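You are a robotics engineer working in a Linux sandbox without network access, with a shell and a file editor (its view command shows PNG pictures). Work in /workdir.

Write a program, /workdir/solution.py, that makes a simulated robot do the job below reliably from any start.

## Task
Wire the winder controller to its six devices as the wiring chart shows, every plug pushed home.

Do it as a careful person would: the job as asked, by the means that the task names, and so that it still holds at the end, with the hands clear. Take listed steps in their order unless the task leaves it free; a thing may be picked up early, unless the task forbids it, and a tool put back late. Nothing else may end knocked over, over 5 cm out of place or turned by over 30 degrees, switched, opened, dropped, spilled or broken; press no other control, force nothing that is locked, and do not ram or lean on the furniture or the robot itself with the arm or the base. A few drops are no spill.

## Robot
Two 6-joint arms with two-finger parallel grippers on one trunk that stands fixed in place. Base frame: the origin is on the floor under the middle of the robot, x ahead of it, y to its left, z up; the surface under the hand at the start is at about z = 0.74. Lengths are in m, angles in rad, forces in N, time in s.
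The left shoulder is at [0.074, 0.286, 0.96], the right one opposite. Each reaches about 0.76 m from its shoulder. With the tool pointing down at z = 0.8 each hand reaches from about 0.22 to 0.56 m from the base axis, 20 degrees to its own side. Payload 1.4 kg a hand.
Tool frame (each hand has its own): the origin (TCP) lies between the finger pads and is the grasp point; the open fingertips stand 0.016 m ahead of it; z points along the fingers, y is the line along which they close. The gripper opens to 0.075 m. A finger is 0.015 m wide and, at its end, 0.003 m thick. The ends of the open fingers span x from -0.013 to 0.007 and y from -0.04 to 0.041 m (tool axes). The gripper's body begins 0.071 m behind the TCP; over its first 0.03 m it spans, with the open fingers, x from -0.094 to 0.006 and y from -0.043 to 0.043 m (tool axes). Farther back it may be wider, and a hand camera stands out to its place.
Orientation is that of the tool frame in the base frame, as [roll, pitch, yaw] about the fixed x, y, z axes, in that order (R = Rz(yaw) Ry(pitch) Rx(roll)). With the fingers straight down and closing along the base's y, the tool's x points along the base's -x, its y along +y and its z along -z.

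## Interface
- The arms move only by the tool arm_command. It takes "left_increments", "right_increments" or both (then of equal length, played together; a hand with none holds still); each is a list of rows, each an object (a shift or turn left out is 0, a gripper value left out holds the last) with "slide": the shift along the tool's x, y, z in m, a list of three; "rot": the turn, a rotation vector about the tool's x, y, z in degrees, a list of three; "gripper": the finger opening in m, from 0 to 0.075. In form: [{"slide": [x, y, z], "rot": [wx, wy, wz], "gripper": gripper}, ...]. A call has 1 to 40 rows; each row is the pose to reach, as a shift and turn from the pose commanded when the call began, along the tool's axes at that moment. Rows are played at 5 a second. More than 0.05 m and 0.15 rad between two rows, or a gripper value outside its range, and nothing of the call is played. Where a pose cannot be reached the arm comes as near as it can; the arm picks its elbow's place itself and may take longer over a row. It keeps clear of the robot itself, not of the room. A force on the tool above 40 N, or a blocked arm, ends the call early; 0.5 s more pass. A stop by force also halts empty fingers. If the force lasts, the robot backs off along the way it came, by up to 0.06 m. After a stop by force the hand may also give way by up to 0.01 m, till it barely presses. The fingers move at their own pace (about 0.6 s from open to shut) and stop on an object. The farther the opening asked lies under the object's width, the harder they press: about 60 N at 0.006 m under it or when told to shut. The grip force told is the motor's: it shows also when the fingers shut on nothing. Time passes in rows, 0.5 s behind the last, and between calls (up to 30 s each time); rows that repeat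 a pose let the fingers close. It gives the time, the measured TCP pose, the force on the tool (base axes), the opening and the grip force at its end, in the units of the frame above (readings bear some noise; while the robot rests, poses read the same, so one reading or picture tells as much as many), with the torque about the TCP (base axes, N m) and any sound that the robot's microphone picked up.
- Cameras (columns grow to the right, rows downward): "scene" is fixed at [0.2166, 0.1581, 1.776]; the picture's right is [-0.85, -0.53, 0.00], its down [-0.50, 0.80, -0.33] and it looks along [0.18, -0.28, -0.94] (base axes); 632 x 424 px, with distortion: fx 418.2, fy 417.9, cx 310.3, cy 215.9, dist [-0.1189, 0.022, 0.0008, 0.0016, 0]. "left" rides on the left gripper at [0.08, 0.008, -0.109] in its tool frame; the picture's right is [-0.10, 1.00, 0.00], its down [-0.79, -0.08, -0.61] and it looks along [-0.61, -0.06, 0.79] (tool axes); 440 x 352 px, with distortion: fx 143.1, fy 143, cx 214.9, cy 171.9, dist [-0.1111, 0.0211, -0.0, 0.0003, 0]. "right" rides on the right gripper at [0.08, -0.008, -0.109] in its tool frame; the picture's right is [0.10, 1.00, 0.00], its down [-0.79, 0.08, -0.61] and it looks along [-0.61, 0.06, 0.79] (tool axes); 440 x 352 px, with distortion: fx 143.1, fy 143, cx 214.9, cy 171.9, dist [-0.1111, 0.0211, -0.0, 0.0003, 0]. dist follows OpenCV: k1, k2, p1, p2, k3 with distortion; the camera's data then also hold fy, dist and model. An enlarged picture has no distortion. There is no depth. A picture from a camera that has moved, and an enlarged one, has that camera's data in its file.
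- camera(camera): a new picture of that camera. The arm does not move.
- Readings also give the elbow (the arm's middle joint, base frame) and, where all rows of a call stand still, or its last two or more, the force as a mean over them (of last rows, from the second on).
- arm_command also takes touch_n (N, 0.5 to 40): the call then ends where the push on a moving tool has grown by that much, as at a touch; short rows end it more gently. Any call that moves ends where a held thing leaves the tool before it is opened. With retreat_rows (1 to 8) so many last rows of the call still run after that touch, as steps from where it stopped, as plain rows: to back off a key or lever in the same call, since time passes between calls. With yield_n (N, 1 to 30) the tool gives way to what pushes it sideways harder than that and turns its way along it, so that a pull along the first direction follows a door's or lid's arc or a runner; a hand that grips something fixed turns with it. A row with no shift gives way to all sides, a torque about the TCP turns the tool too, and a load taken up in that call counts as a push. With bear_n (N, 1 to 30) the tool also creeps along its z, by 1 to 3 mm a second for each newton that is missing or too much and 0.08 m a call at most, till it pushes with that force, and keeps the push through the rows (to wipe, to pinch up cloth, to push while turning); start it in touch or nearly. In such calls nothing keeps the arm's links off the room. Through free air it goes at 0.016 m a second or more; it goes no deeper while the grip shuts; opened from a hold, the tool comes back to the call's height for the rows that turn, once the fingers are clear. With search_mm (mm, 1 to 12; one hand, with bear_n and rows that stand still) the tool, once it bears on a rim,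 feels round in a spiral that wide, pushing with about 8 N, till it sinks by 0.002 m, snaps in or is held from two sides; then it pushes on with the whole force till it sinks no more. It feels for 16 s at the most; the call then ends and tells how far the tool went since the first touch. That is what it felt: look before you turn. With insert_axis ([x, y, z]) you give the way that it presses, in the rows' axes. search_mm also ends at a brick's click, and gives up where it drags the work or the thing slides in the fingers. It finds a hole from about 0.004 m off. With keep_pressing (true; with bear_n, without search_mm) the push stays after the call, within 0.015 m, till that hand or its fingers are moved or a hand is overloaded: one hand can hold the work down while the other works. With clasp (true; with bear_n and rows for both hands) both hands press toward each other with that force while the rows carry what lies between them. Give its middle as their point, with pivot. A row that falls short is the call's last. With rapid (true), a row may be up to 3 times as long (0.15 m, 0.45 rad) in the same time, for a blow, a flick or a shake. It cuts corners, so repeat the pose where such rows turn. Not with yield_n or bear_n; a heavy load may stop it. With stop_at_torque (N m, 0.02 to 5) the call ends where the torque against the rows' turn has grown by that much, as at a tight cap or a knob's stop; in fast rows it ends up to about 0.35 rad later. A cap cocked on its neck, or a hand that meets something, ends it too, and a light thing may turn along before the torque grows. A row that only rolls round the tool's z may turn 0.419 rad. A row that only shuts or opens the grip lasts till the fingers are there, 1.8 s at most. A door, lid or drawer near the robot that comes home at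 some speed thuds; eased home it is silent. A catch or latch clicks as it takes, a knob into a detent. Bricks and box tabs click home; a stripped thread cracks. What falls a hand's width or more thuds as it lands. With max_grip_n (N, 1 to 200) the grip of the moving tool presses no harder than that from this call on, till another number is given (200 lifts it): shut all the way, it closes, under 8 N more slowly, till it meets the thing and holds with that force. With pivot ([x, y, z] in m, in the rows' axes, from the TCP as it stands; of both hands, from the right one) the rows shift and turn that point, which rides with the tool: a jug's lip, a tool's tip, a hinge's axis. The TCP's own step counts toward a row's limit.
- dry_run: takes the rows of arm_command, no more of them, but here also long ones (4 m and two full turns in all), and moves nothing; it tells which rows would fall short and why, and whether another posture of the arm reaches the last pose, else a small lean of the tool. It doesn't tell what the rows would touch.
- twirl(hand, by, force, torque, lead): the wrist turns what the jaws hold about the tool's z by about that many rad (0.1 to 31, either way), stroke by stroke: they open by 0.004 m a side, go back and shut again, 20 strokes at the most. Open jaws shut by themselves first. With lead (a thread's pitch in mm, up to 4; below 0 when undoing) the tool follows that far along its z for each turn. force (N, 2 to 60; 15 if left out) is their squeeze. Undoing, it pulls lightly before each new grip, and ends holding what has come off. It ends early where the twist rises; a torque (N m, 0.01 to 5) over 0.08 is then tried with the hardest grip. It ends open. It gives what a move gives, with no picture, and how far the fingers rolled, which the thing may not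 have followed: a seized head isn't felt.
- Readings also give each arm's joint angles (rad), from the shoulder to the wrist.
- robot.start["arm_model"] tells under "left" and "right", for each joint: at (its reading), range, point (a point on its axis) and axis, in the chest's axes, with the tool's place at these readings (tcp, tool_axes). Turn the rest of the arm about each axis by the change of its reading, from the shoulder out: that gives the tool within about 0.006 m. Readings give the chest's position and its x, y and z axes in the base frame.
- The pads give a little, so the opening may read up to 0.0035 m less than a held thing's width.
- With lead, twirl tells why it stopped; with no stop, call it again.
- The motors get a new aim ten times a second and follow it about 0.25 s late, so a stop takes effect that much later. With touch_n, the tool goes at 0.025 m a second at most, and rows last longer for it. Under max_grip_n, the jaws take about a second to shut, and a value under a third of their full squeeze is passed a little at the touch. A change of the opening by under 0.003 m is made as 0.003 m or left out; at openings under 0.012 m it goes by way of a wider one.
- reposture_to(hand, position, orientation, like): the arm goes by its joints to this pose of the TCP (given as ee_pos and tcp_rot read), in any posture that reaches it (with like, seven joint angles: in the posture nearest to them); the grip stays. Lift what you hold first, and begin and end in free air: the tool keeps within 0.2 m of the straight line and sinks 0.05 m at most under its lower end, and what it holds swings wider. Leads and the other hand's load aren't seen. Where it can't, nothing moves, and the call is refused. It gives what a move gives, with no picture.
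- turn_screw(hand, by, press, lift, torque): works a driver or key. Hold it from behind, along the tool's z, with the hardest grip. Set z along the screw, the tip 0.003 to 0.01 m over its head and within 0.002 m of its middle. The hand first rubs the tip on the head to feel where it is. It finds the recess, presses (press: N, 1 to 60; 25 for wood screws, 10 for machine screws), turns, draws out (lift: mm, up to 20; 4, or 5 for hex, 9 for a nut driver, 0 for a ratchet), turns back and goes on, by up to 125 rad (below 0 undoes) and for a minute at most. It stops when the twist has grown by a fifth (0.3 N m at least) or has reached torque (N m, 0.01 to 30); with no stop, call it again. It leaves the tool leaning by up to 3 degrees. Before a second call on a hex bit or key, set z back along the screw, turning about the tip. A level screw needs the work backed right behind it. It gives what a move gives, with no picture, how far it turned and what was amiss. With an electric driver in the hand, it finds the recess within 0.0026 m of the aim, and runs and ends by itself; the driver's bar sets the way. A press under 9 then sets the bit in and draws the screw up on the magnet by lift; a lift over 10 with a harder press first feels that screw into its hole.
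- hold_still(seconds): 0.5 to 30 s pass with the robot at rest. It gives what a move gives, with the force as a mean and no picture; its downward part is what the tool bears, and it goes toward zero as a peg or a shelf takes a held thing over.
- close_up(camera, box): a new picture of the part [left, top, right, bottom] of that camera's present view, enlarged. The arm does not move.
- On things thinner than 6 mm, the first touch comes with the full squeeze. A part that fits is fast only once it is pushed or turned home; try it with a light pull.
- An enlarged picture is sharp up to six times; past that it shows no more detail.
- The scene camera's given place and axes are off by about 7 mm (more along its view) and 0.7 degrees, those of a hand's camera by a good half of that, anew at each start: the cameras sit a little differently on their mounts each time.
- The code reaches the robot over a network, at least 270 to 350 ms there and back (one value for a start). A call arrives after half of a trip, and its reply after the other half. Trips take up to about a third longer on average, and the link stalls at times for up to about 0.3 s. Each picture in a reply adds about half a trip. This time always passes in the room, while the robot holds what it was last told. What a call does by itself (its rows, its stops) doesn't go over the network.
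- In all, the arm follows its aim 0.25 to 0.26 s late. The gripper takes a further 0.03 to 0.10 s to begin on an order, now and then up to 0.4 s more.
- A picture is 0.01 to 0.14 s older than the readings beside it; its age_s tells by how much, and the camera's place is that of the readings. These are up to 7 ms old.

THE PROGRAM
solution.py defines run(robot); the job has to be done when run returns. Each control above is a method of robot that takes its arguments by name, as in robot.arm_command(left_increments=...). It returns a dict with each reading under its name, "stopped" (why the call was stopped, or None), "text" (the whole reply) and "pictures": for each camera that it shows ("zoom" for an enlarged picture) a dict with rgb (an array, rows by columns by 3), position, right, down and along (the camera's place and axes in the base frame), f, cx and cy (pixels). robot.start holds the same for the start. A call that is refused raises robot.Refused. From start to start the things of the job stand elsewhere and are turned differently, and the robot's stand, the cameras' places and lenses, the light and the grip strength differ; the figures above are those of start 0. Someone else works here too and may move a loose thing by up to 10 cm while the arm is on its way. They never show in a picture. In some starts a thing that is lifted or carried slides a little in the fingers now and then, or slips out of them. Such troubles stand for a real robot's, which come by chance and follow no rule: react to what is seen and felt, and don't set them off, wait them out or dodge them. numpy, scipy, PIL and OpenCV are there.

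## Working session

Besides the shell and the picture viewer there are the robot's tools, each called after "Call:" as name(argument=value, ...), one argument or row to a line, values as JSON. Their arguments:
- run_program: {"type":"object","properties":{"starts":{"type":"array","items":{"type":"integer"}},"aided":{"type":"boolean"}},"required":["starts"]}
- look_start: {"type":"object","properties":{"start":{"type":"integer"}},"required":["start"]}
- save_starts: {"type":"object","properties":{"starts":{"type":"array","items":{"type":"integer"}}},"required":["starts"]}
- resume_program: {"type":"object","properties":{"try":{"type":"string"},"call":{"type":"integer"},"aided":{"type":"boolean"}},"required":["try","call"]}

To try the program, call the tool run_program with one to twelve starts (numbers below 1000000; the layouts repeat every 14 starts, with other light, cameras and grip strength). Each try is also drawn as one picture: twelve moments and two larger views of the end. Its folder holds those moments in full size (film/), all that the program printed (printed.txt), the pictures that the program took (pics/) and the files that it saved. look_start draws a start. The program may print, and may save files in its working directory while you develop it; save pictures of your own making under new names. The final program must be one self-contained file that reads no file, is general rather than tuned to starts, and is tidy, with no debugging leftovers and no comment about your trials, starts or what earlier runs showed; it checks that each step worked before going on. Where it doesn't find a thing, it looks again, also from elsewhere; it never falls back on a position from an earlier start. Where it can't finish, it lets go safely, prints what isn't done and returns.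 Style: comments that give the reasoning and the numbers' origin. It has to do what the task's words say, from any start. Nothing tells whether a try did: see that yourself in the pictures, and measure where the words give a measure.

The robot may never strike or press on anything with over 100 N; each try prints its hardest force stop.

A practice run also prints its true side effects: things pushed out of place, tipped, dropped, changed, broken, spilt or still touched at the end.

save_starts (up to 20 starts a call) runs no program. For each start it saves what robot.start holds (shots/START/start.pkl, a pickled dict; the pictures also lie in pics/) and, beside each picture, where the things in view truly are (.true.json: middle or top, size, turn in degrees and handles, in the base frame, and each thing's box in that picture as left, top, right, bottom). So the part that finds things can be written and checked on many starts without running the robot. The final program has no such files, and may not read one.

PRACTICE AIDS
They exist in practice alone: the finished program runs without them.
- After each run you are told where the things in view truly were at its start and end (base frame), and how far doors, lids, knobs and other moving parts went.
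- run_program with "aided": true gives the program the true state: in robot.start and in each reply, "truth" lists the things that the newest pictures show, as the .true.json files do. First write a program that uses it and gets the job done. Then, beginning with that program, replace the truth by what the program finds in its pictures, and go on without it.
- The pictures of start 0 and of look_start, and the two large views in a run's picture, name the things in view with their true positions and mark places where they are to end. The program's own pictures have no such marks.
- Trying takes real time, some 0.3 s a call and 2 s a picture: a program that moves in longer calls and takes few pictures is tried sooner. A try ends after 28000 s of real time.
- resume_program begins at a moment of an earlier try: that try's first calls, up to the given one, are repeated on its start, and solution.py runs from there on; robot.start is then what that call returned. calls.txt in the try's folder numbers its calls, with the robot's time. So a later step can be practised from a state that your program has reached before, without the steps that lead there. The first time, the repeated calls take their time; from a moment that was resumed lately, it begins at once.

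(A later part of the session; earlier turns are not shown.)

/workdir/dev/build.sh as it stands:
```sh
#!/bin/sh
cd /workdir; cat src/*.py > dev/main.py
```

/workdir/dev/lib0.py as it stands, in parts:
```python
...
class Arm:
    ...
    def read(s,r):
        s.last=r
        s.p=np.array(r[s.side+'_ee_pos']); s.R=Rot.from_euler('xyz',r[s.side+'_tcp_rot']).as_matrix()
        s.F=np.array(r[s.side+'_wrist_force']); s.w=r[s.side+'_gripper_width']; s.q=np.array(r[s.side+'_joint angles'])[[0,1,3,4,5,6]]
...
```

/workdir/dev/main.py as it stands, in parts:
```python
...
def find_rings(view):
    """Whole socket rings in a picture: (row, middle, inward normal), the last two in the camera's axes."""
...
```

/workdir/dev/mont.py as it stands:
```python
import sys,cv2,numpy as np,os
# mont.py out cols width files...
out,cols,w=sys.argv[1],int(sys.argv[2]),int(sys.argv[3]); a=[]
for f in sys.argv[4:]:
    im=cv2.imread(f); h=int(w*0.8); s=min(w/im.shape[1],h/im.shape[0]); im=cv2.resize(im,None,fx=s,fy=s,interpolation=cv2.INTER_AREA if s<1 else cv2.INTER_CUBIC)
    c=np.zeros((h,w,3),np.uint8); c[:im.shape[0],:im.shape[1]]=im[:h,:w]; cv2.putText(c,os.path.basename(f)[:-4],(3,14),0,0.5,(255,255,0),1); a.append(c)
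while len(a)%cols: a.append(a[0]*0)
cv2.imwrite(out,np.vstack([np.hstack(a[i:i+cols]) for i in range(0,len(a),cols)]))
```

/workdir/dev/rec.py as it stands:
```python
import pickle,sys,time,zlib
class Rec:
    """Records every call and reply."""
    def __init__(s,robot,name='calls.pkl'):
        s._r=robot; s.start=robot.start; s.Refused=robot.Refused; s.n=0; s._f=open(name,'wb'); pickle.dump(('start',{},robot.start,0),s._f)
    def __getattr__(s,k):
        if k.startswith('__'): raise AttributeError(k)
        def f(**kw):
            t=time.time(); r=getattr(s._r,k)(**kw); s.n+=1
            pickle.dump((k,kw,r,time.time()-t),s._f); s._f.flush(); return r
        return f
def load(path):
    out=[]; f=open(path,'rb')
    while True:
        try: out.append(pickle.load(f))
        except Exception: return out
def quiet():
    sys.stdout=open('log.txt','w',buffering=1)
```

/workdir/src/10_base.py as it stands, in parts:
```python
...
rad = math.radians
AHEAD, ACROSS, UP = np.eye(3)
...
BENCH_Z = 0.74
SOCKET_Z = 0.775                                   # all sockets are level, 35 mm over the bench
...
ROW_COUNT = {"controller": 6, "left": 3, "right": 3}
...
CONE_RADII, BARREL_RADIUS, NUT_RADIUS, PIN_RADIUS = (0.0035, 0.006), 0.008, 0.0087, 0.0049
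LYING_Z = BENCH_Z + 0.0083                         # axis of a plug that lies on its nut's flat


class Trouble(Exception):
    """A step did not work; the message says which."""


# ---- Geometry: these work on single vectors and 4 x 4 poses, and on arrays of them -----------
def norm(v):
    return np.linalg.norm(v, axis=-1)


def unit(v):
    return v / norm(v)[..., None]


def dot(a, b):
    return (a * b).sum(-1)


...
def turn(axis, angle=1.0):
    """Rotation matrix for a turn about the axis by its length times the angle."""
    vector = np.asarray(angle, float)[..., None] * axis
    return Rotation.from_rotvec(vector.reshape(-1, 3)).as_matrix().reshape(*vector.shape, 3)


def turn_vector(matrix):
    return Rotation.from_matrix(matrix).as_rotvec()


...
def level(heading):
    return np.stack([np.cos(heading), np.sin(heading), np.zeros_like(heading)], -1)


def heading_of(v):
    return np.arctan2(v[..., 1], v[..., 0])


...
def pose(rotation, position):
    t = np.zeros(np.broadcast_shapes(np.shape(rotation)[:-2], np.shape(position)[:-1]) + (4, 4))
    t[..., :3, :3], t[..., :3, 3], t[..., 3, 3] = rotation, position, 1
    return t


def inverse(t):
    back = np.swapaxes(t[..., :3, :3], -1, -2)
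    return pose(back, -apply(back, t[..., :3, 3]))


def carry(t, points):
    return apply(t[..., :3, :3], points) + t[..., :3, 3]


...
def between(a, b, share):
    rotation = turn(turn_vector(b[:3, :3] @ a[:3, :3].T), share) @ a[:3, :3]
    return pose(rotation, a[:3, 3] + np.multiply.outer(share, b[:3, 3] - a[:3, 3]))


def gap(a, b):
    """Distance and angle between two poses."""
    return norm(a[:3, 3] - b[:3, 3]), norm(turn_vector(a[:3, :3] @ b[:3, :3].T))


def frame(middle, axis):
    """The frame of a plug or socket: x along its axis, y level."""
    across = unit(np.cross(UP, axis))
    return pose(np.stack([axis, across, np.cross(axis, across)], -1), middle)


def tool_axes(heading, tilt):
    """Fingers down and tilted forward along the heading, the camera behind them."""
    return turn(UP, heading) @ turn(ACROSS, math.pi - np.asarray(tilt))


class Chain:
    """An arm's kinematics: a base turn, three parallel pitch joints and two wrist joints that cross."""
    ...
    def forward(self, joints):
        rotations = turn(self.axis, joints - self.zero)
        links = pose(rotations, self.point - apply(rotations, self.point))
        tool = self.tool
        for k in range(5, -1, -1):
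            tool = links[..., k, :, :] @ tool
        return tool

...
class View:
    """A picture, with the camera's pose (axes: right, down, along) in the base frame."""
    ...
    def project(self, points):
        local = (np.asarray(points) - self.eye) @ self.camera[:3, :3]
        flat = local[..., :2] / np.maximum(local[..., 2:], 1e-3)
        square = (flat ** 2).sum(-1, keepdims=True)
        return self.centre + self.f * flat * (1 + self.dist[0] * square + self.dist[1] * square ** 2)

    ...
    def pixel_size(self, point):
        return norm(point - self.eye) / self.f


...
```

```bash
cd /workdir; python3 - <<'E'
s=open('src/10_base.py').read()
s=s.replace('''LYING_Z = BENCH_Z + 0.0083                         # axis of a plug that lies on its nut's flat
''','''LYING_Z = BENCH_Z + 0.0083                         # axis of a plug that lies on its nut's flat
# Sections of a finger in the tool frame: z, front x, rear x, thickness.
FINGER = np.array([[16, -6, 4, 3], [4, -15, 6, 5], [-10, -28, 7, 9], [-35, -51, 7, 25], [-50, -80, 7, 33],
                   [-62, -94, 7, 38]]) / 1000
APEX_SPREAD = 0.0034                               # the fingers' apexes are this much farther apart than the opening
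FULL_OPEN = 0.075
''')
open('src/10_base.py','w').write(s)
E
cat > src/20_arm.py <<'E'
# ---- The arms ----------------------------------------------------------------------------
# How far (rad) friction lets each motor trail its command, from slow strokes to and fro.
JOINT_LAG = np.array([0.004, 0.013, 0.010, 0.008, 0.008, 0.008])


def finger_sections(opening):
    """Corners of the fingers' sections in the tool frame: finger, section, corner, xyz."""
    return np.array([[[[x, side * (opening / 2 + y), z] for x in (front, rear) for y in (0, thick)]
                      for z, front, rear, thick in FINGER] for side in (1, -1)])


def finger_apexes(opening):
    """The corners of the two fingertips that the hand camera sees."""
    return np.array([[FINGER[0, 2], side * (opening + APEX_SPREAD) / 2, FINGER[0, 0]] for side in (1, -1)])


class Arm:
    """One arm. Poses given to it and by it are true ones: the readings with the calibration applied."""

    def __init__(self, robot, side):
        self.robot, self.side = robot, side
        self.sign = 1 if side == "left" else -1
        self.chain = Chain(robot.start, side)
        self.note(robot.start)
        self.offsets = np.zeros(6)                 # true joint angles less the readings
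        self.play_in_gears = np.zeros(6)           # how far each joint trails its motor
        self.mount_error = np.eye(4)               # true camera in the frame of the stated one
        self.lens = View(robot.start["pictures"][side])
        self.mount = inverse(self.reading) @ self.lens.camera
        self.command = self.reading.copy()         # rows count from the commanded pose, so it is tracked
        self.going = np.zeros(6)                   # which way each joint moved last, -1 to 1
        self.parked = False

    def note(self, reply):
        side = self.side
        self.reply = reply
        self.reading = pose(Rotation.from_euler("xyz", reply[side + "_tcp_rot"]).as_matrix(), reply[side + "_ee_pos"])
        self.joints = np.array(reply[side + "_joint angles"])[Chain.JOINTS]
        self.force = np.array(reply[side + "_wrist_force"])
        self.width = reply[side + "_gripper_width"]

    def nudge(self, joints, change):
        """What a small change of the joint angles does to a pose in the base frame."""
        return self.chain.forward(joints + change) @ inverse(self.chain.forward(joints))

    def corrected(self, stated, joints, going):
        return self.nudge(joints, self.offsets - self.play_in_gears * going) @ stated

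    @property
    def tool(self):
        return self.corrected(self.reading, self.joints, self.going)

    @property
    def camera_in_tool(self):
        return self.mount @ self.mount_error

    def solve(self, tool):
        return self.chain.solve(tool)[0] - self.offsets

    def room(self, tool):
        """How far (rad) the tightest joint is from its limit at a true pose; below 0: no reach."""
        joints, bend = self.chain.solve(tool)
        low, high = self.chain.limits.T + self.offsets
        # An elbow that is nearly straight cannot push along the arm, so it counts as a limit too.
        return np.minimum(np.minimum(joints - low, high - joints).min(-1), bend - 0.25)

    def rows_to(self, commands, opening=None):
        back = inverse(self.command)
        rows = [{"slide": (back @ t)[:3, 3].tolist(), "rot": np.degrees(turn_vector((back @ t)[:3, :3])).tolist()}
                for t in commands]
        return rows if opening is None else [dict(row, gripper=opening) for row in rows]

    def play(self, commands, opening=None, **options):
        """Plays commanded poses, a row each; tells whether all of them were played."""
        self.parked = False
        for first in range(0, len(commands), 40):
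            part = commands[first:first + 40]
            self.note(self.robot.arm_command(**{self.side + "_increments": self.rows_to(part, opening)}, **options))
            self.command = part[-1]
            if self.reply["stopped"] or "bear_n" in options:
                self.going = np.zeros(6)
                self.command = self.reading.copy()
                return not self.reply["stopped"]
        return True

    def follow(self, tools, opening=None, step=0.04, by_joints=False, **options):
        """Goes through true poses, on straight lines or by the joints, leading each joint by its friction's lag."""
        start = self.tool
        joints, going, commands = self.solve(start), self.going, []
        for goal in tools:
            distance, angle = gap(start, goal)
            count = max(1, math.ceil(max(distance / step, angle / 0.11)))
            shares = np.arange(1, count + 1) / count
            for aim in (joints + np.outer(shares, self.solve(goal) - joints) if by_joints
                        else self.solve(between(start, goal, shares))):
                # A joint that is to move by 3 mrad or more must be led by the whole lag.
                going, joints = np.clip(going + (aim - joints) / 0.0015, -1, 1), aim
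                led = aim + going * (JOINT_LAG + self.play_in_gears)
                commands.append(self.chain.forward(np.clip(led, *self.chain.limits.T)))
            start = goal
        self.going = going
        return self.play(self.within_limits(commands), opening, **options)

    def within_limits(self, commands):
        """Splits rows that would be longer than the 0.05 m and 0.15 rad allowed."""
        rows = [self.command]
        for command in commands:
            distance, angle = gap(rows[-1], command)
            count = max(1, math.ceil(max(distance / 0.049, angle / 0.147)))
            rows += list(between(rows[-1], command, np.arange(1, count + 1) / count))
        return rows[1:]

    def resync(self, share=0.5):
        """In free air the command is the reading plus the lag; this keeps the tracked one from drifting."""
        self.command = between(self.command, self.nudge(self.joints, self.going * JOINT_LAG) @ self.reading, share)

    def grip(self, opening):
        self.play([self.command], opening)

    def look(self, point, zoom):
        """An enlarged picture round a point given in the base frame."""
        self.lens.camera = self.tool @ self.camera_in_tool
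        size = np.array(self.lens.rgb.shape[1::-1], float)
        half = size / zoom / 2
        middle = np.clip(self.lens.project(point), half, size - half)
        reply = self.robot.close_up(camera=self.side, box=[float(v) for v in (*(middle - half), *(middle + half))])
        view = View(reply["pictures"]["zoom"])
        view.arm, view.stated, view.joints, view.going, view.width = self, view.camera, self.joints, self.going, self.width
        self.place(view)
        return view

    def place(self, view):
        """Gives a view of this arm the camera's and the tool's true poses, by the present calibration."""
        view.camera = self.corrected(view.stated, view.joints, view.going) @ self.mount_error
        view.tool = view.camera @ inverse(self.camera_in_tool)

    def viewpoint(self, point, heading, slant, distance):
        """A tool pose that has the point in the part of the picture that the fingers leave free.

        The camera looks at it along the heading, slanted from the vertical. The free part reaches from
        19 degrees behind the fingers' direction to 33 ahead of it. Other headings and slants are tried in turn.
        """
        options = [(abs(swing) + abs(more) + abs(ahead - 12) / 2, swing, more, ahead)
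                   for swing in range(-60, 61, 15) for more in (-10, 0, 10, 20) for ahead in (2, 12, 20)]
        for _, swing, more, ahead in sorted(options):
            way, angle = heading + rad(swing), slant + rad(more)
            eye = point + distance * (math.cos(angle) * UP - math.sin(angle) * level(way))
            axes = tool_axes(way, angle - rad(ahead))
            tool = pose(axes, eye - axes @ self.mount[:3, 3])
            if self.room(tool) > 0.1 and tool[2, 3] > BENCH_Z + 0.125:
                return tool
        return None


E
cat > src/35_cell.py <<'E'
def find_apexes(views):
    """Lines of sight to the two fingertips, from pictures of them before different backgrounds."""
    view = views[0]
    light = np.max([cv2.GaussianBlur(other.rgb.max(2), (0, 0), 0.8) for other in views], 0)
    apexes = carry(view.tool, finger_apexes(view.width))
    millimetre = 0.001 / view.pixel_size(apexes[0])
    # The fingers are the dark things that come in from the picture's lower edge.
    finger, background = np.percentile(light, [5, 60])
    dark = cv2.morphologyEx((light < finger + 0.25 * (background - finger)).astype(np.uint8), cv2.MORPH_OPEN,
                            np.ones((3, 3)))
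    labels = cv2.connectedComponents(dark)[1]
    rows, columns = np.nonzero(np.isin(labels, labels[-1]) & (dark > 0))
    pixels = []
    for column, row in view.project(apexes):
        near = np.hypot(columns - column, rows - row) < 15 * millimetre
        if not near.any():
            return None
        end = near & (rows < rows[near].min() + 1.5 * millimetre)
        pixels.append([columns[end].mean(), rows[near].min() - 0.5])
    return view.rays(pixels)


class Cell:
    """The twelve sockets, fitted together with both arms' errors to all rings seen.

    An arm's error is an offset and some play in each joint, and its camera's seat. A row of sockets is a
    straight level line; its numbers are the first socket's x and y, the inward heading, and the steps along it.
    """
    # Spread of the offsets, the play, and the camera's turn and shift, as the task describes them.
    ARM_SPREAD = np.repeat([0.04, 0.003, 0.005, 0.004], [6, 6, 3, 3])
    ARM_USUAL = np.repeat([0.0, 0.002, 0.0], [6, 6, 6])

    def __init__(self, arms):
        self.arms = arms
        self.errors = {arm: self.ARM_USUAL.copy() for arm in arms}
        self.rows, self.views, self.apexes = {}, [], {}

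    @staticmethod
    def row_frames(numbers):
        """Socket frames from left to right, as one faces them."""
        inward = level(numbers[2])
        along = np.outer(np.r_[0, np.cumsum(numbers[3:])], np.cross(inward, UP))
        return frame(np.r_[numbers[:2], SOCKET_Z] + along, inward)

    def sockets(self, row):
        return self.row_frames(self.rows[row])

    def add(self, view):
        """Takes in the rings of a view; tells the rows that it shows whole."""
        view.rings, whole = find_rings(view), []
        for row, count in ROW_COUNT.items():
            rings = [ring for ring in view.rings if ring[0] == row]
            if len(rings) == count:
                whole.append(row)
                if row not in self.rows:
                    middles = carry(view.camera, [ring[1] for ring in rings])
                    inward = view.camera[:3, :3] @ np.mean([ring[2] for ring in rings], 0)
                    middles = middles[np.argsort(middles @ np.cross(inward, UP))]
                    heading = heading_of(np.cross(UP, middles[-1] - middles[0]))
                    self.rows[row] = np.r_[middles[0, :2], heading, norm(np.diff(middles, axis=0))]
        self.views.append(view)
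        return whole

    def sightings(self, arm, partial):
        """(view, row, socket, middle, normal) for each ring whose socket is certain."""
        found = []
        for view in (view for view in self.views if view.arm is arm):
            for row in self.rows:
                sockets = self.sockets(row)
                rings = sorted((ring for ring in view.rings if ring[0] == row),
                               key=lambda ring: -carry(view.camera, ring[1]) @ sockets[0, :3, 1])
                for k, (_, middle, normal) in enumerate(rings):
                    distances = norm(sockets[:, :3, 3] - carry(view.camera, middle))
                    if len(rings) == len(sockets):
                        found.append((view, row, k, middle, normal))
                    elif partial and distances.min() < 0.02:
                        found.append((view, row, distances.argmin(), middle, normal))
        return found

    def take_numbers(self, numbers):
        sizes = [18] * len(self.arms) + [len(row) for row in self.rows.values()]
        parts = np.split(numbers, np.cumsum(sizes))
        for arm, errors in zip(self.arms, parts):
            self.errors[arm], arm.offsets, arm.play_in_gears = errors, errors[:6], errors[6:12]
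            arm.mount_error = pose(turn(errors[12:15]), errors[15:])
        self.rows = dict(zip(self.rows, parts[len(self.arms):]))

    def fit(self):
        """Whole rows first, as they need no calibration to be told apart; then all rings. Gives the rms misfit."""
        for partial in (False, True):
            seen = {}
            for arm in self.arms:
                if found := self.sightings(arm, partial):
                    views, rows, sockets, middles, normals = zip(*found)
                    seen[arm] = ([np.array([getattr(view, key) for view in views]) for key in ("stated", "joints", "going")],
                                 list(zip(rows, sockets)), np.array(middles), np.array(normals))

            def misfits(numbers):
                """In units of their usual size: 0.5 mm across the line of sight, 2 mm along it, 2 degrees."""
                self.take_numbers(numbers)
                frames = {row: self.sockets(row) for row in self.rows}
                parts = []
                for arm, (state, keys, middles, normals) in seen.items():
                    local = inverse(arm.corrected(*state) @ arm.mount_error) @ [frames[row][k] for row, k in keys]
                    miss, sight = local[:, :3, 3] - middles, unit(middles)
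                    parts += [(miss - 0.75 * sight * dot(sight, miss)[:, None]) / 0.0005,
                              np.cross(local[:, :3, 0], normals) / rad(2)]
                for arm, (apexes, rays) in self.apexes.items():
                    parts.append((unit(carry(inverse(arm.camera_in_tool), apexes)) - rays) / 0.001)
                parts += [(errors - self.ARM_USUAL) / self.ARM_SPREAD for errors in self.errors.values()]
                return np.concatenate([part.ravel() for part in parts])

            numbers = np.concatenate([*self.errors.values(), *self.rows.values()])
            result = least_squares(misfits, numbers, loss="soft_l1", f_scale=2, x_scale=0.01, max_nfev=15)
            self.take_numbers(result.x)
            for view in self.views:
                view.arm.place(view)
        return float(np.sqrt(np.mean(result.fun ** 2)))


E
sh dev/build.sh; cat > dev/old.py <<'E'
from main import *
import main,pickle
def old_survey(f):
    V,M,st=pickle.load(open(f,'rb'))
    class Fake: start=st
    A={s:Arm(Fake,s) for s in ('left','right')}
    for v in V:
        v.rgb=v.rgb.astype(np.float32); v.arm=A[v.arm]; v.going=v.lag/JOINT_LAG; v.arm.place(v)
    cell=Cell(list(A.values()))
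    for v in V: cell.add(v)
    for a in A.values():
        vs=[v for v in V if v.arm is a and v.tag=='fingers']; cell.apexes[a]=(finger_apexes(vs[0].width),find_apexes(vs))
    return V,A,cell
E
cat > dev/t13.py <<'E'
import sys,pickle,time,glob; sys.path.insert(0,'dev')
from old import *
np.set_printoptions(precision=1,suppress=True,linewidth=170)
for f in sorted(glob.glob('runs/007*/survey.pkl')):
    V,A,cell=old_survey(f); t=time.time(); print(f,'rms',cell.fit(),time.time()-t)
    for a,e in cell.errors.items(): print('  ',np.degrees(e[:6]),e[6:12]*1000,np.degrees(e[12:15]),e[15:]*1000)
    for r,n in cell.rows.items():
        q=[norm(carry(inverse(v.camera),cell.sockets(row)[k,:3,3]))/norm(m) for a in A.values() for v,row,k,m,_ in cell.sightings(a,True) if row==r]
        print('  ',r,n[:2]*1000,np.degrees(n[2]).round(1),n[3:]*1000,len(q),'scale %.4f %.4f'%(np.mean(q),np.std(q)))
E
python3 dev/t13.py
```

```text
runs/007_start0/survey.pkl rms 0.8009693041891744 0.6994585990905762
   [ 1.6  1.4  0.3 -2.2  3.4 -0.5] [5.9 3.9 1.7 2.1 0.7 6.6] [ 0.  -0.   0.1] [ 1.3 -0.6 -2.3]
   [ 0.6  1.9 -0.3  0.2  2.5 -0.1] [ 7.5  5.  -3.9 -6.9  2.9  1.4] [-0.2 -0.5 -0.1] [ 2.7 -0.2  9.6]
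   right [ 513.1 -446.9] -90.7 [89.8 89.9] 11 scale 1.0098 0.0078
   controller [573.6  44.3] -1.4 [59.3 59.5 59.5 59.1 59.3] 18 scale 0.9980 0.0069
   left [341.9 241.3] 88.4 [88.9 88.6] 9 scale 0.9982 0.0081
runs/007_start3/survey.pkl rms 0.7990210425773348 0.7669699192047119
   [ 0.7  0.   2.5 -0.2  0.3  3.2] [-0.9 -2.6 -3.4 -0.  -1.   0.4] [ 0.8  0.1 -0.2] [-0.8 -0.6  4.4]
   [-0.1  0.2  2.7  0.6 -1.1 -1. ] [ 2.2  2.5  3.4 -6.8  5.5  5.5] [0.4 0.7 0.4] [-0.1  3.9  2.5]
   right [ 448.2 -392.8] -89.8 [88.9 89.7] 8 scale 0.9975 0.0082
   controller [504.3  96. ] -0.4 [59.6 59.5 59.3 59.3 59.3] 15 scale 1.0015 0.0057
   left [274.9 290.5] 88.8 [89.6 89.6] 13 scale 1.0024 0.0072
runs/007_start5/survey.pkl rms 0.9280506773577049 0.8152871131896973
   [ 2.3  0.7  0.6 -4.1  2.2  0.7] [ 5.7 -1.2  0.  -0.2  2.7  1.5] [ 1.5  0.5 -0.5] [-3.   4.7  4. ]
   [-0.2  1.2  1.2 -0.8  3.  -6.7] [ 2.   5.4  0.7 -7.8  3.6  8.5] [ 0.2 -0.3 -0.3] [-2.2  0.9 -7.8]
   right [ 458.9 -409.9] -91.3 [88.9 89.5] 8 scale 1.0108 0.0095
   controller [524.4  84.7] -1.5 [60.1 59.8 59.9 59.8 59.9] 15 scale 0.9992 0.0082
   left [297.1 283.4] 87.6 [89.6 88.8] 13 scale 1.0023 0.0081
runs/007_start9/survey.pkl rms 0.7885798514748074 0.7994427680969238
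   [-0.7  0.4  1.6 -1.8 -0.5  1.5] [ 3.9 -1.3 -1.6  3.   3.6 -1. ] [-0.2 -0.1  0.3] [ 0.   0.4 -1.4]
   [ 1.1  2.6 -1.6 -1.  -0.  -4.9] [11.6  3.4 -3.2 -0.7  2.4 -1.3] [-0.4  0.4 -0. ] [0.9 0.2 4.2]
   right [ 426.1 -434.4] -88.0 [89.8 90.4] 7 scale 0.9956 0.0100
   left [234.  246.6] 89.8 [90.6 89.3] 9 scale 1.0004 0.0053
   controller [470.8  54.6] 0.7 [58.8 58.9 59.3 58.7 60.7] 17 scale 1.0032 0.0052
```

```bash
cd /workdir; cat > solution.py <<'E'
import sys
sys.path.insert(0,'/workdir/dev')
from main import *
import rec,pickle
def run(robot):
    robot=rec.Rec(robot); rec.quiet(); V=[]
    L,R=Arm(robot,'left'),Arm(robot,'right'); cell=Cell([L,R])
    def go(a,T): a.follow([T],by_joints=True,step=0.048); a.resync()
    def keep(v,tag): a=v.arm; v.arm=a.side; v.tag=tag; v.rgb=v.rgb.astype(np.uint8); v.lag=a.going*JOINT_LAG; v.torque=a.reply[a.side+'_torque']; V.append(v)
    def see(a,pt,h,sl,d,tag,zoom=2,roll=0):
        pt=np.array(pt); h=heading_of(pt-a.chain.point[0]) if h is None else rad(h)
        T=a.viewpoint(pt,h,rad(sl),d)
        if T is None: return
        T2=T@pose(turn(UP,rad(roll)),[0,0,0])
        go(a,T2 if a.room(T2)>0.1 else T); keep(a.look(pt,zoom),tag)
    def fingers(a): keep(a.look(carry(a.tool,finger_apexes(0).mean(0)),4),'fingers')
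    go(L,pose(tool_axes(rad(30),0),[0.25,0.46,1.0]))
    C=np.array((0.53,-0.08,0.775))
    see(R,C,0,62,0.36,'row',1.9); fingers(R)
    q=R.joints.copy()
    for j in range(6):
        for s in (1,-1):
            R.follow([R.chain.forward(q+s*0.06*np.eye(6)[j]),R.chain.forward(q)],by_joints=True); keep(R.look(C,1.9),f'play{j}')
    for h,sl,d,ro in ((25,50,.33,0),(-25,55,.33,10),(10,75,.36,0),(0,45,.4,-15),(35,65,.33,0),(-35,60,.33,0),(0,55,.28,15)): see(R,C,h,sl,d,'row',1.8,ro)
    for h,sl,d,ro in ((-90,52,.3,0),(-60,45,.26,0),(-110,60,.25,0),(-80,70,.25,10),(-50,60,.33,-10),(-90,40,.35,0)): see(R,(0.39,-0.42,0.775),h,sl,d,'row',2,ro)
    fingers(R)
    for h,sl,d,ro in ((90,60,.4,0),(70,65,.35,0),(105,65,.45,0),(85,75,.33,10)): see(R,(0.39,0.27,0.775),h,sl,d,'row',2.4,ro)
    fingers(R)
    pickle.dump((V,[],robot.start),open('survey.pkl','wb'))
E
```

```text
(no output)
```

Call:
run_program(
  starts=[2,10],
)

```text
start 2: the program ran to its end; ended at 84 s after 64 calls; force stops 0; side effects: none; picture: runs/008_start2/film.png
truly, at the start (base frame, m): orange lead middle [0.286, -0.022, 0.743]; orange plug middle [0.298, 0.212, 0.748], turned -3.0 degrees; orange plug middle [0.275, -0.256, 0.748], turned 177.0 degrees; purple lead middle [0.41, -0.134, 0.744]; purple plug middle [0.46, 0.094, 0.748], turned -8.0 degrees; purple plug middle [0.375, -0.364, 0.748], turned -177.0 degrees; yellow lead middle [0.305, -0.154, 0.743]; yellow plug middle [0.297, 0.08, 0.748], turned -1.0 degrees; yellow plug middle [0.318, -0.388, 0.748], turned -177.0 degrees; red lead middle [0.221, -0.077, 0.743]; red plug middle [0.234, 0.157, 0.748], turned -3.0 degrees; red plug middle [0.207, -0.31, 0.748], turned 177.0 degrees; blue lead middle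 [0.408, -0.069, 0.744]; blue plug middle [0.401, 0.164, 0.748], turned -5.0 degrees; blue plug middle [0.426, -0.301, 0.748], turned -177.0 degrees; white lead middle [0.411, -0.013, 0.743]
truly, at the end (base frame, m): orange lead middle [0.286, -0.022, 0.743]; orange plug middle [0.298, 0.212, 0.748], turned -3.0 degrees; orange plug middle [0.275, -0.256, 0.748], turned 177.0 degrees; purple lead middle [0.41, -0.134, 0.744]; purple plug middle [0.46, 0.094, 0.748], turned -8.0 degrees; yellow lead middle [0.305, -0.154, 0.743]; yellow plug middle [0.297, 0.08, 0.748], turned -1.0 degrees; red lead middle [0.221, -0.077, 0.743]; red plug middle [0.234, 0.157, 0.748], turned -3.0 degrees; red plug middle [0.207, -0.31, 0.748], turned 177.0 degrees; blue lead middle [0.408, -0.069, 0.744]; blue plug middle [0.401, 0.164, 0.748], turned -5.0 degrees; blue plug middle [0.426, -0.301, 0.748], turned -177.0 degrees; white lead middle [0.411, -0.013, 0.743]; white plug middle [0.466, 0.214, 0.748], turned -4.0 degrees; white plug middle [0.349, -0.238, 0.748], turned 168.0 degrees

start 10: the program ran to its end; ended at 83 s after 64 calls; force stops 0; side effects: none; picture: runs/008_start10/film.png
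truly, at the start (base frame, m): orange lead middle [0.313, -0.107, 0.743]; orange plug middle [0.313, 0.127, 0.748], turned 0.0 degrees; orange plug middle [0.312, -0.341, 0.748], turned 180.0 degrees; purple lead middle [0.416, -0.151, 0.744]; purple plug middle [0.432, 0.08, 0.748], turned 11.0 degrees; purple plug middle [0.4, -0.382, 0.748], turned -169.0 degrees; yellow lead middle [0.326, -0.182, 0.743]; yellow plug middle [0.321, 0.052, 0.748], turned 1.0 degrees; yellow plug middle [0.33, -0.416, 0.748], turned -179.0 degrees; red lead middle [0.252, -0.093, 0.743]; red plug middle [0.26, 0.141, 0.748], turned -2.0 degrees; red plug middle [0.242, -0.326, 0.748], turned 178.0 degrees; blue lead middle [0.595, 0.0, 0.744]; blue plug middle [0.582, 0.234, 0.749], turned 8.0 degrees; white lead middle [0.408, -0.133, 0.743]; white plug middle [0.372, 0.095, 0.748], turned 0.0 degrees
truly, at the end (base frame, m): orange lead middle [0.313, -0.107, 0.743]; orange plug middle [0.313, 0.127, 0.748], turned 0.0 degrees; orange plug middle [0.312, -0.341, 0.748], turned 180.0 degrees; purple lead middle [0.416, -0.151, 0.744]; purple plug middle [0.432, 0.08, 0.748], turned 11.0 degrees; purple plug middle [0.4, -0.382, 0.748], turned -169.0 degrees; yellow lead middle [0.326, -0.182, 0.743]; yellow plug middle [0.321, 0.052, 0.748], turned 1.0 degrees; yellow plug middle [0.33, -0.416, 0.748], turned -179.0 degrees; red lead middle [0.252, -0.093, 0.743]; red plug middle [0.26, 0.141, 0.748], turned -2.0 degrees; red plug middle [0.242, -0.326, 0.748], turned 178.0 degrees; blue lead middle [0.595, 0.0, 0.744]; blue plug middle [0.582, 0.234, 0.749], turned 8.0 degrees; white lead middle [0.408, -0.133, 0.743]; white plug middle [0.372, 0.095, 0.748], turned 0.0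 degrees
```

```bash
cd /workdir; cat > dev/truth.py <<'E'
import json,glob,numpy as np
def leads(s):
    out={}
    for f in glob.glob(f'/workdir/shots/{s%14}/pics/*.true.json'):
        for t in json.load(open(f))['things']:
            if t['name'].endswith('lead'): out.setdefault(t['name'].split()[0],{})['c']=np.array(t['corners'])[[0,2]]
            if t['name'].endswith('plug'): out.setdefault(t['name'].split()[0],{}).setdefault('p',{})[tuple(t['centre'])]=t['yaw']+90
    return out
if __name__=='__main__':
    for s in range(14):
        L=leads(s); o=f'{s:2d}'
        for c in ('red','orange','yellow','white','purple','blue'):
            e=L[c]['c']; e=e[np.argsort(-e[:,1])]; o+=' |%s %3d %4d %3d %4d'%(c[0],*(e[:,:2].ravel()*1000))
        print(o,max(p[2] for c in L.values() for p in c.get('p',{})))
E
python3 dev/truth.py; python3 dev/mont.py v/m.png 3 620 runs/008_start10/film/*11*.png runs/008_start10/film/*06*.png runs/008_start10/pics/005_zoom.png; ls runs/008_start10/film runs/008_start10/pics | head -30
```

```text
 0 |r 310   84 293 -330 |o 322  185 361 -227 |y 404   25 446 -386 |w 403  172 419 -241 |p 473  -19 567 -422 |b 536  156 518 -257 0.749
 1 |r 251   81 270 -333 |o 285  160 323 -252 |y 335   14 429 -369 |w 366  132 380 -281 |p 431  -56 510 -463 |b 538  191 483 -219 0.748
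 2 |r 233  130 209 -283 |o 296  185 277 -229 |y 296   53 316 -361 |w 464  187 355 -212 |p 457   67 374 -337 |b 398  137 425 -274 0.748
 3 |r 244  126 305 -283 |o 326  207 315 -206 |y 354  105 401 -306 |w 464  221 456 -192 |p 438   86 501 -324 |b 533  264 497 -148 0.749
 4 |r 285   50 343 -359 |o 359  180 368 -234 |y 384   88 399 -326 |w 443  141 445 -273 |p 572  162 559 -252 |b 549   49 569 -362 0.749
 5 |r 245  118 233 -296 |o 270  227 290 -187 |y 336  194 342 -219 |w 403  200 388 -213 |p 429   94 494 -312 |b 502  179 447 -230 0.749
 6 |r 183   76 205 -334 |o 253  169 183 -238 |y 280   31 334 -379 |w 366  143 315 -268 |p 373   48 459 -343 |b 430   89 394 -323 0.749
 7 |r 188   82 217 -331 |o 265  173 252 -241 |y 286   61 301 -353 |w 358  174 348 -240 |p 453   37 419 -374 |b 409  117 455 -289 0.748
 8 |r 288  162 294 -252 |o 349  160 337 -254 |y 400   33 374 -380 |w 539  173 519 -234 |p 453   31 439 -383 |b 556   80 547 -333 0.748
 9 |r 176  101 177 -313 |o 220  183 263 -229 |y 271   30 302 -383 |w 356  123 390 -290 |p 381   31 463 -366 |b 474  193 406 -214 0.748
10 |r 259  114 243 -299 |o 313  100 312 -314 |y 322   25 330 -389 |w 372   68 445 -333 |p 437   54 395 -355 |b 586  207 605 -206 0.749
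11 |r 303  107 287 -307 |o 352  176 348 -238 |y 391   41 387 -373 |w 440  138 428 -276 |p 537   37 464 -370 |b 487  176 554 -232 0.748
12 |r 211  156 198 -257 |o 297  234 251 -178 |y 271  112 271 -299 |w 315  127 350 -286 |p 359  105 398 -307 |b 399  115 454 -295 0.749
13 |r 189  109 226 -303 |o 253  155 275 -258 |y 275   82 298 -331 |w 336   64 412 -343 |p 477  151 439 -258 |b 425   31 466 -380 0.749
runs/008_start10/film:
00_0s.png
01_6s.png
02_17s.png
03_23s.png
04_28s.png
05_34s.png
06_46s.png
07_52s.png
08_58s.png
09_63s.png
10_79s.png
11_83s.png

runs/008_start10/pics:
000_left.json
000_left.png
000_right.json
000_right.png
000_scene.json
000_scene.png
004_zoom.json
004_zoom.png
005_zoom.json
005_zoom.png
007_zoom.json
007_zoom.png
009_zoom.json
009_zoom.png
012_zoom.json
```

View /workdir/v/m.png

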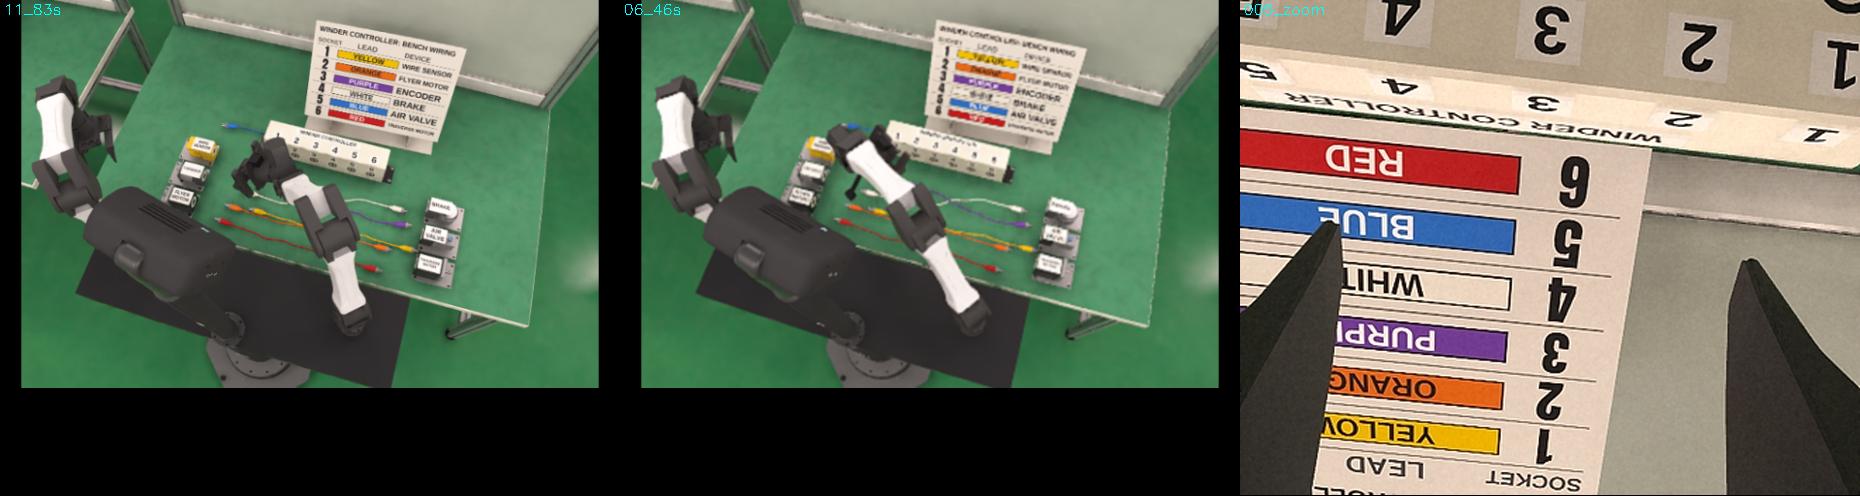

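```bash
cd /workdir; cat > dev/t14.py <<'E'
import sys,pickle,time,glob; sys.path.insert(0,'dev')
from old import *
np.set_printoptions(precision=1,suppress=True,linewidth=170)
for f in sorted(glob.glob('runs/008*/survey.pkl')):
    V,M,st=pickle.load(open(f,'rb'))
    class Fake: start=st
    a=Arm(Fake,'right')
    for v in V: v.rgb=v.rgb.astype(np.float32); v.arm=a; a.place(v)
    cell=Cell([a])
    for v in V: cell.add(v)
    vs=[v for v in V if v.tag=='fingers']; cell.apexes[a]=(finger_apexes(vs[0].width),find_apexes(vs))
    print(f,[''.join(r[0][0] for r in v.rings) for v in V]); print('rms',cell.fit())
    e=cell.errors[a]; print('  ',np.degrees(e[:6]),e[6:12]*1000,np.degrees(e[12:15]),e[15:]*1000)
    for r,n in cell.rows.items(): print('  ',r,n[:2]*1000,np.degrees(n[2]).round(1),n[3:]*1000)
    # play tests
    a.play_in_gears=np.zeros(6)
    for v in V: a.place(v)
    S=cell.sightings(a,True)
    def miss(v,dq=np.zeros(6)):
        T=inverse(a.nudge(v.joints,dq)@v.camera); return np.array([(unit(carry(T,cell.sockets(row)[k,:3,3]))-unit(m))[:2]*1000 for w,row,k,m,_ in S if w is v])
    for j in range(6):
        v,w=[v for v in V if v.tag==f'play{j}']
        if len(miss(v))!=len(miss(w)): print(j,'skip'); continue
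        d=(miss(v)-miss(w)).ravel(); J=((miss(v,np.eye(6)[j]*0.001)-miss(v))).ravel(); x=J@d/(J@J)
        print(j,'dq read',(v.joints-w.joints)*1000,'total play mrad %.1f'%-x,'res %.2f'%np.std(d-J*x))
    pickle.dump(([(V.index(v),v.stated,v.joints,v.going,row,k,m,n) for v,row,k,m,n in S],cell.rows,e,cell.apexes[a],st),open(f.replace('survey','seen'),'wb'))
E
python3 dev/t14.py
```

```text
runs/008_start10/survey.pkl ['cccccc', '', 'cccccc', 'cccccc', 'cccccc', 'cccccc', 'cccccc', 'cccccc', 'cccccc', 'cccccc', 'cccccc', 'cccccc', 'cccccc', 'cccccc', 'ccccccl', 'ccccccr', 'cccccc', 'ccccccl', 'ccccccl', 'ccccccr', 'cccccc', 'rrr', 'rr', 'rrr', 'r', 'crr', 'rrr', '', 'lll', 'll', 'lll', 'll', '']
rms 1.0842907763968557
   [ 0.   1.5 -0.2 -1.   1.9 -0.4] [ 2.6  0.2  0.3 -0.   0.6 -0.3] [-0.2  0.2 -0.2] [1.  1.4 1.2]
   controller [522.5  41.6] -0.5 [59.1 59.1 59.1 59.1 59.2]
   right [ 464.3 -447.7] -89.7 [89.6 92.8]
   left [288.9 240.8] 87.9 [91.8 90.1]
0 dq read [ 2.  2.  0. -4.  7.  0.] total play mrad 6.2 res 0.29
1 dq read [ 0. -2. -9. -5. -6.  5.] total play mrad 1.9 res 3.14
2 dq read [ -2.   2. -21.  28.   4.   9.] total play mrad 0.5 res 0.23
3 dq read [-2.  7.  0.  3.  0.  8.] total play mrad -1.0 res 0.32
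4 dq read [ 5. -9.  6. -3.  9. -2.] total play mrad 4.8 res 0.52
5 dq read [ 4.  0.  0.  2.  3. -3.] total play mrad -7.0 res 1.94
runs/008_start2/survey.pkl ['cccccc', '', 'cccccc', 'cccccc', 'cccccc', 'cccccc', 'cccccc', 'cccccc', 'cccccc', 'cccccc', 'cccccc', 'cccccc', 'cccccc', 'cccccc', 'ccccc', 'cccc', 'cccccc', 'cccc', 'ccccl', 'cccr', 'cccccc', 'rrr', 'rr', 'rr', 'rrr', 'crr', 'rr', 'r', 'lll', 'lll', 'lll', 'lll', '']
rms 1.3090092076007644
   [ 0.   1.   0.6 -2.3  0.2  3. ] [ 1.9  0.6 -0.1 -0.3 -0.1  1. ] [ 0.2 -0.5 -0. ] [2.7 0.  0.9]
   controller [475.8  52. ] -0.2 [59.8 59.8 59.8 59.8 60. ]
   right [ 418.8 -440.5] -89.5 [89.7 90.2]
   left [240.1 245.8] 89.2 [89.8 89.5]
0 dq read [  0. -14.   9.  -7.   0.  -1.] total play mrad 5.6 res 0.13
1 dq read [ 3. -2.  2. -2. -9. -7.] total play mrad 1.6 res 3.83
2 dq read [ -3.  -7.  11. -14. -14. -19.] total play mrad -0.5 res 4.29
3 dq read [ 0.  1. -2. 12. -1.  5.] total play mrad -1.2 res 1.54
4 dq read [ 3.  0.  2. 16.  7. 14.] total play mrad 4.4 res 0.55
5 dq read [ 3. -1.  0.  0.  5. -4.] total play mrad -7.4 res 2.12
```

```bash
cd /workdir; cat > dev/t15.py <<'E'
import sys,pickle,time,glob; sys.path.insert(0,'dev')
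from old import *
import rec
np.set_printoptions(precision=1,suppress=True,linewidth=190)
C=rec.load('runs/008_start2/calls.pkl'); print(C[4][0],C[4][2].keys()); print(C[4][2]['text'][:600])
for a,b in zip(C[1:],C[2:]):
    if b[0]=='close_up' and 'right_joint angles' in b[2]: print((np.array(b[2]['right_joint angles'])-a[2]['right_joint angles'])*1000,end=' ')
for f in sorted(glob.glob('runs/008*/seen.pkl')):
    S,rows,e,(ap,rays),st=pickle.load(open(f,'rb'))
    class Fake: start=st
    a=Arm(Fake,'right'); ch=a.chain
    vid,stated,Q,G,row,k,M,N=[np.array(x) for x in zip(*S)]
    keys=list(rows); sz=np.cumsum([len(rows[r]) for r in keys])
    T=ch.forward(Q); com=carry(T,[-0.04,0,-0.1])
    # gravity torque per joint of a mass at the hand
    def tq(p): return np.stack([(carry(a.nudge(Q,np.eye(6)[j]*1e-4),p)-p)[:,2]*1e4 for j in range(6)],1)
    TQ=tq(com)
    def res(x,mode):
        dq=x[:6]+0*Q
        if 'p' in mode: dq=dq-x[6:12]*G
        if 'g' in mode: dq=dq-x[18:24]*TQ*3
        if 's' in mode: dq=dq-x[24:30]*np.tanh(TQ/0.005)
        if 'l' in mode: dq=dq+x[30:36]*(Q-Q.mean(0))
        if 'q' in mode: dq=dq+x[36:42]*(Q-Q.mean(0))**2
        cam=a.nudge(Q,dq)@stated@pose(turn(x[12:15]),x[15:18])
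        F=dict(zip(keys,[Cell.row_frames(r) for r in np.split(x[44:],sz)[:3]]))
        loc=inverse(cam)@[F[r][i] for r,i in zip(row,k)]; m=M*(1+np.where(row=='controller',x[42],x[43]))[:,None]; miss=loc[:,:3,3]-m; s=unit(M)
        return np.r_[((miss-0.75*s*dot(s,miss)[:,None])/0.0005).ravel(),(np.cross(loc[:,:3,0],N)/rad(2)).ravel(),((unit(carry(inverse(a.mount@pose(turn(x[12:15]),x[15:18])),ap))-rays)/0.001).ravel(),x[:44]/np.repeat([.04,.004,.005,.004,.02,.004,.02,.02,.02],[6,6,3,3,6,6,6,6,2])]
    print('\n',f)
    for mode in ('','p','pg','ps','pl','plq','pgslq'):
        x=np.r_[e,np.zeros(26),np.concatenate(list(rows.values()))]
        r=least_squares(res,x,args=(mode,),loss='soft_l1',f_scale=2,x_scale=0.01,max_nfev=20); x=r.x; E=r.fun[:3*len(M)].reshape(-1,3)*0.5
        print(f'{mode:6s} cost %.0f'%r.cost,np.sqrt((E**2).mean(0)).round(2).tolist(),'p',x[6:12]*1000,'g',x[18:24]*1000,'s',x[24:30]*1000,'l',x[30:36]*1000,'sc',x[42:44]*100,x[47]*1000)
        if mode=='pg': print(np.array([E[vid==i].mean(0) for i in np.unique(vid)]).T[:2])
E
python3 dev/t15.py
```

```text
close_up dict_keys(['stopped', 'text', '3.85 times; it has an f, cx and cy of its own', 'pictures'])
3.85 times; it has an f, cx and cy of its own

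 runs/008_start10/seen.pkl
       cost 437 [1.05, 0.52, 0.59] p [-0. -0.  0.  0.  0. -0.] g [-0. -0. -0. -0.  0. -0.] s [ 0. -0. -0.  0.  0.  0.] l [ 0.  0. -0. -0.  0. -0.] sc [2.4 1.5] 60.451261545693285
p      cost 285 [0.73, 0.46, 0.43] p [2.3 0.6 0.2 0.2 0.7 0.3] g [-0. -0. -0.  0. -0. -0.] s [-0. -0. -0.  0. -0. -0.] l [-0.  0. -0. -0.  0. -0.] sc [2.4 1.2] 60.29899088737945
pg     cost 274 [0.7, 0.46, 0.39] p [2.4 0.6 0.2 0.  0.8 0.7] g [ 0.2  4.8  1.1 15.2 12.4  0.3] s [ 0.  0.  0.  0. -0.  0.] l [-0.  0. -0. -0. -0. -0.] sc [2.2 1.1] 60.178542736844804
[[ 0.2  0.3  0.2  0.1  0.7 -1.3 -0.9 -0.2 -0.6 -1.   0.4 -0.5 -0.   0.1 -0.1  0.7  0.9 -0.2 -0.1  0.7  0.7 -1.   2.   0.8 -0.5 -0.8 -0.   0.8 -0.2 -0.4]
 [-0.3  0.1  0.1 -0.1 -0.2  0.3  0.  -0.1  0.   0.2 -0.2  0.2  0.2  0.3  0.3 -0.2 -0.2  0.2  0.5 -0.2 -0.9 -0.7 -0.9 -0.8 -1.  -0.3 -0.3 -0.3 -0.7 -1. ]]
ps     cost 257 [0.7, 0.39, 0.41] p [2.2 0.6 0.2 0.1 0.8 0.5] g [ 0. -0. -0.  0. -0. -0.] s [ 0.5  0.2 -0.   4.4  0.6  1.4] l [ 0. -0.  0. -0.  0.  0.] sc [2.1 1.1] 60.16421723221936
pl     cost 256 [0.71, 0.45, 0.38] p [2.2 0.7 0.1 0.  0.8 0.7] g [-0.  0.  0. -0.  0. -0.] s [-0. -0. -0.  0. -0. -0.] l [-12.2 -14.8 -18.5 -13.2  -9.4  -1.5] sc [-0.  -1.2] 58.88631045514675
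plq    cost 242 [0.66, 0.45, 0.37] p [2.  0.7 0.1 0.  1.  0.7] g [ 0.  0. -0. -0.  0.  0.] s [-0. -0.  0.  0. -0.  0.] l [-14.  -21.  -22.6 -15.4  -4.6  -0.7] sc [-0.4 -1.3] 58.685085785264235
pgslq  cost 178 [0.52, 0.33, 0.32] p [2.  0.5 0.2 0.1 1.  0.7] g [ 0.  -4.9  5.  61.7 -9.   0.4] s [0.1 0.1 0.1 5.3 2.5 1. ] l [-9.2  4.6 -5.1  4.7 -6.8 -1.7] sc [ 0.6 -0.4] 59.33537316429894

 runs/008_start2/seen.pkl
       cost 478 [0.93, 0.92, 0.76] p [0. 0. 0. 0. 0. 0.] g [-0.  0.  0. -0.  0.  0.] s [-0. -0.  0.  0. -0. -0.] l [ 0. -0. -0. -0.  0.  0.] sc [0.6 2.8] 60.381658378779214
p      cost 387 [0.73, 0.84, 0.66] p [ 1.8  0.7 -0.1 -0.3  0.1  0.9] g [-0. -0. -0.  0.  0. -0.] s [ 0. -0.  0. -0. -0. -0.] l [-0.  0. -0.  0.  0. -0.] sc [0.8 2.8] 60.31859353683138
pg     cost 327 [0.68, 0.71, 0.57] p [ 1.9  0.9 -0.  -0.6  0.2  1.2] g [ 0.1 12.4  2.2 35.8 16.4  0.7] s [-0.  0.  0.  0.  0.  0.] l [-0. -0.  0. -0.  0.  0.] sc [0.5 2.7] 60.12425459373954
[[-0.   0.4 -0.1 -0.4  0.6  1.6  0.1 -0.8 -1.3 -0.7  0.3 -0.   0.3  0.2 -0.6  0.1  0.3 -0.  -0.5  0.9  0.4  0.1  1.4  0.  -1.2 -0.3 -0.4  0.   0.6 -0.2 -0.4]
 [ 0.   0.1 -0.3  0.1 -0.3 -0.5  0.2  0.   0.5  0.1 -0.3  0.1 -0.2  0.7  0.7 -0.1 -0.6  0.9  1.4  0.6 -0.6 -0.3 -0.3 -1.1 -0.9  0.3  1.1 -0.9 -0.6 -0.2 -1.5]]
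ps     cost 340 [0.74, 0.68, 0.56] p [ 1.7  0.9 -0.  -0.6  0.1  0.8] g [ 0.  0. -0. -0.  0. -0.] s [ 0.3  0.2  0.1  4.6 -1.6  5.7] l [ 0. -0.  0.  0. -0.  0.] sc [0.7 3. ] 60.19226178438696
pl     cost 327 [0.71, 0.71, 0.53] p [ 1.7  0.9 -0.1 -0.5  0.2  1.4] g [-0.  0.  0.  0.  0. -0.] s [ 0. -0. -0.  0.  0.  0.] l [-11.3 -14.8 -23.2 -18.1  -6.4   1.1] sc [-1.6  0.3] 58.82221967374551
plq    cost 315 [0.68, 0.69, 0.55] p [ 1.6  1.  -0.1 -0.5  0.2  1.6] g [-0. -0. -0. -0. -0.  0.] s [ 0. -0.  0.  0.  0.  0.] l [-14.7 -28.6 -33.6 -23.9  -4.2   0.1] sc [-2.3 -0.2] 58.38940160702571
pgslq  cost 248 [0.67, 0.51, 0.46] p [ 1.5  0.6 -0.  -0.5  0.3  1. ] g [  0.   24.9  -7.9  37.7 -13.2   0.6] s [ 0.1 -0.2  0.3  7.1  1.7  1.6] l [-11.  -23.5 -15.1  -6.7  -8.5  -0.8] sc [-1.4  1. ] 58.94797043059761
```

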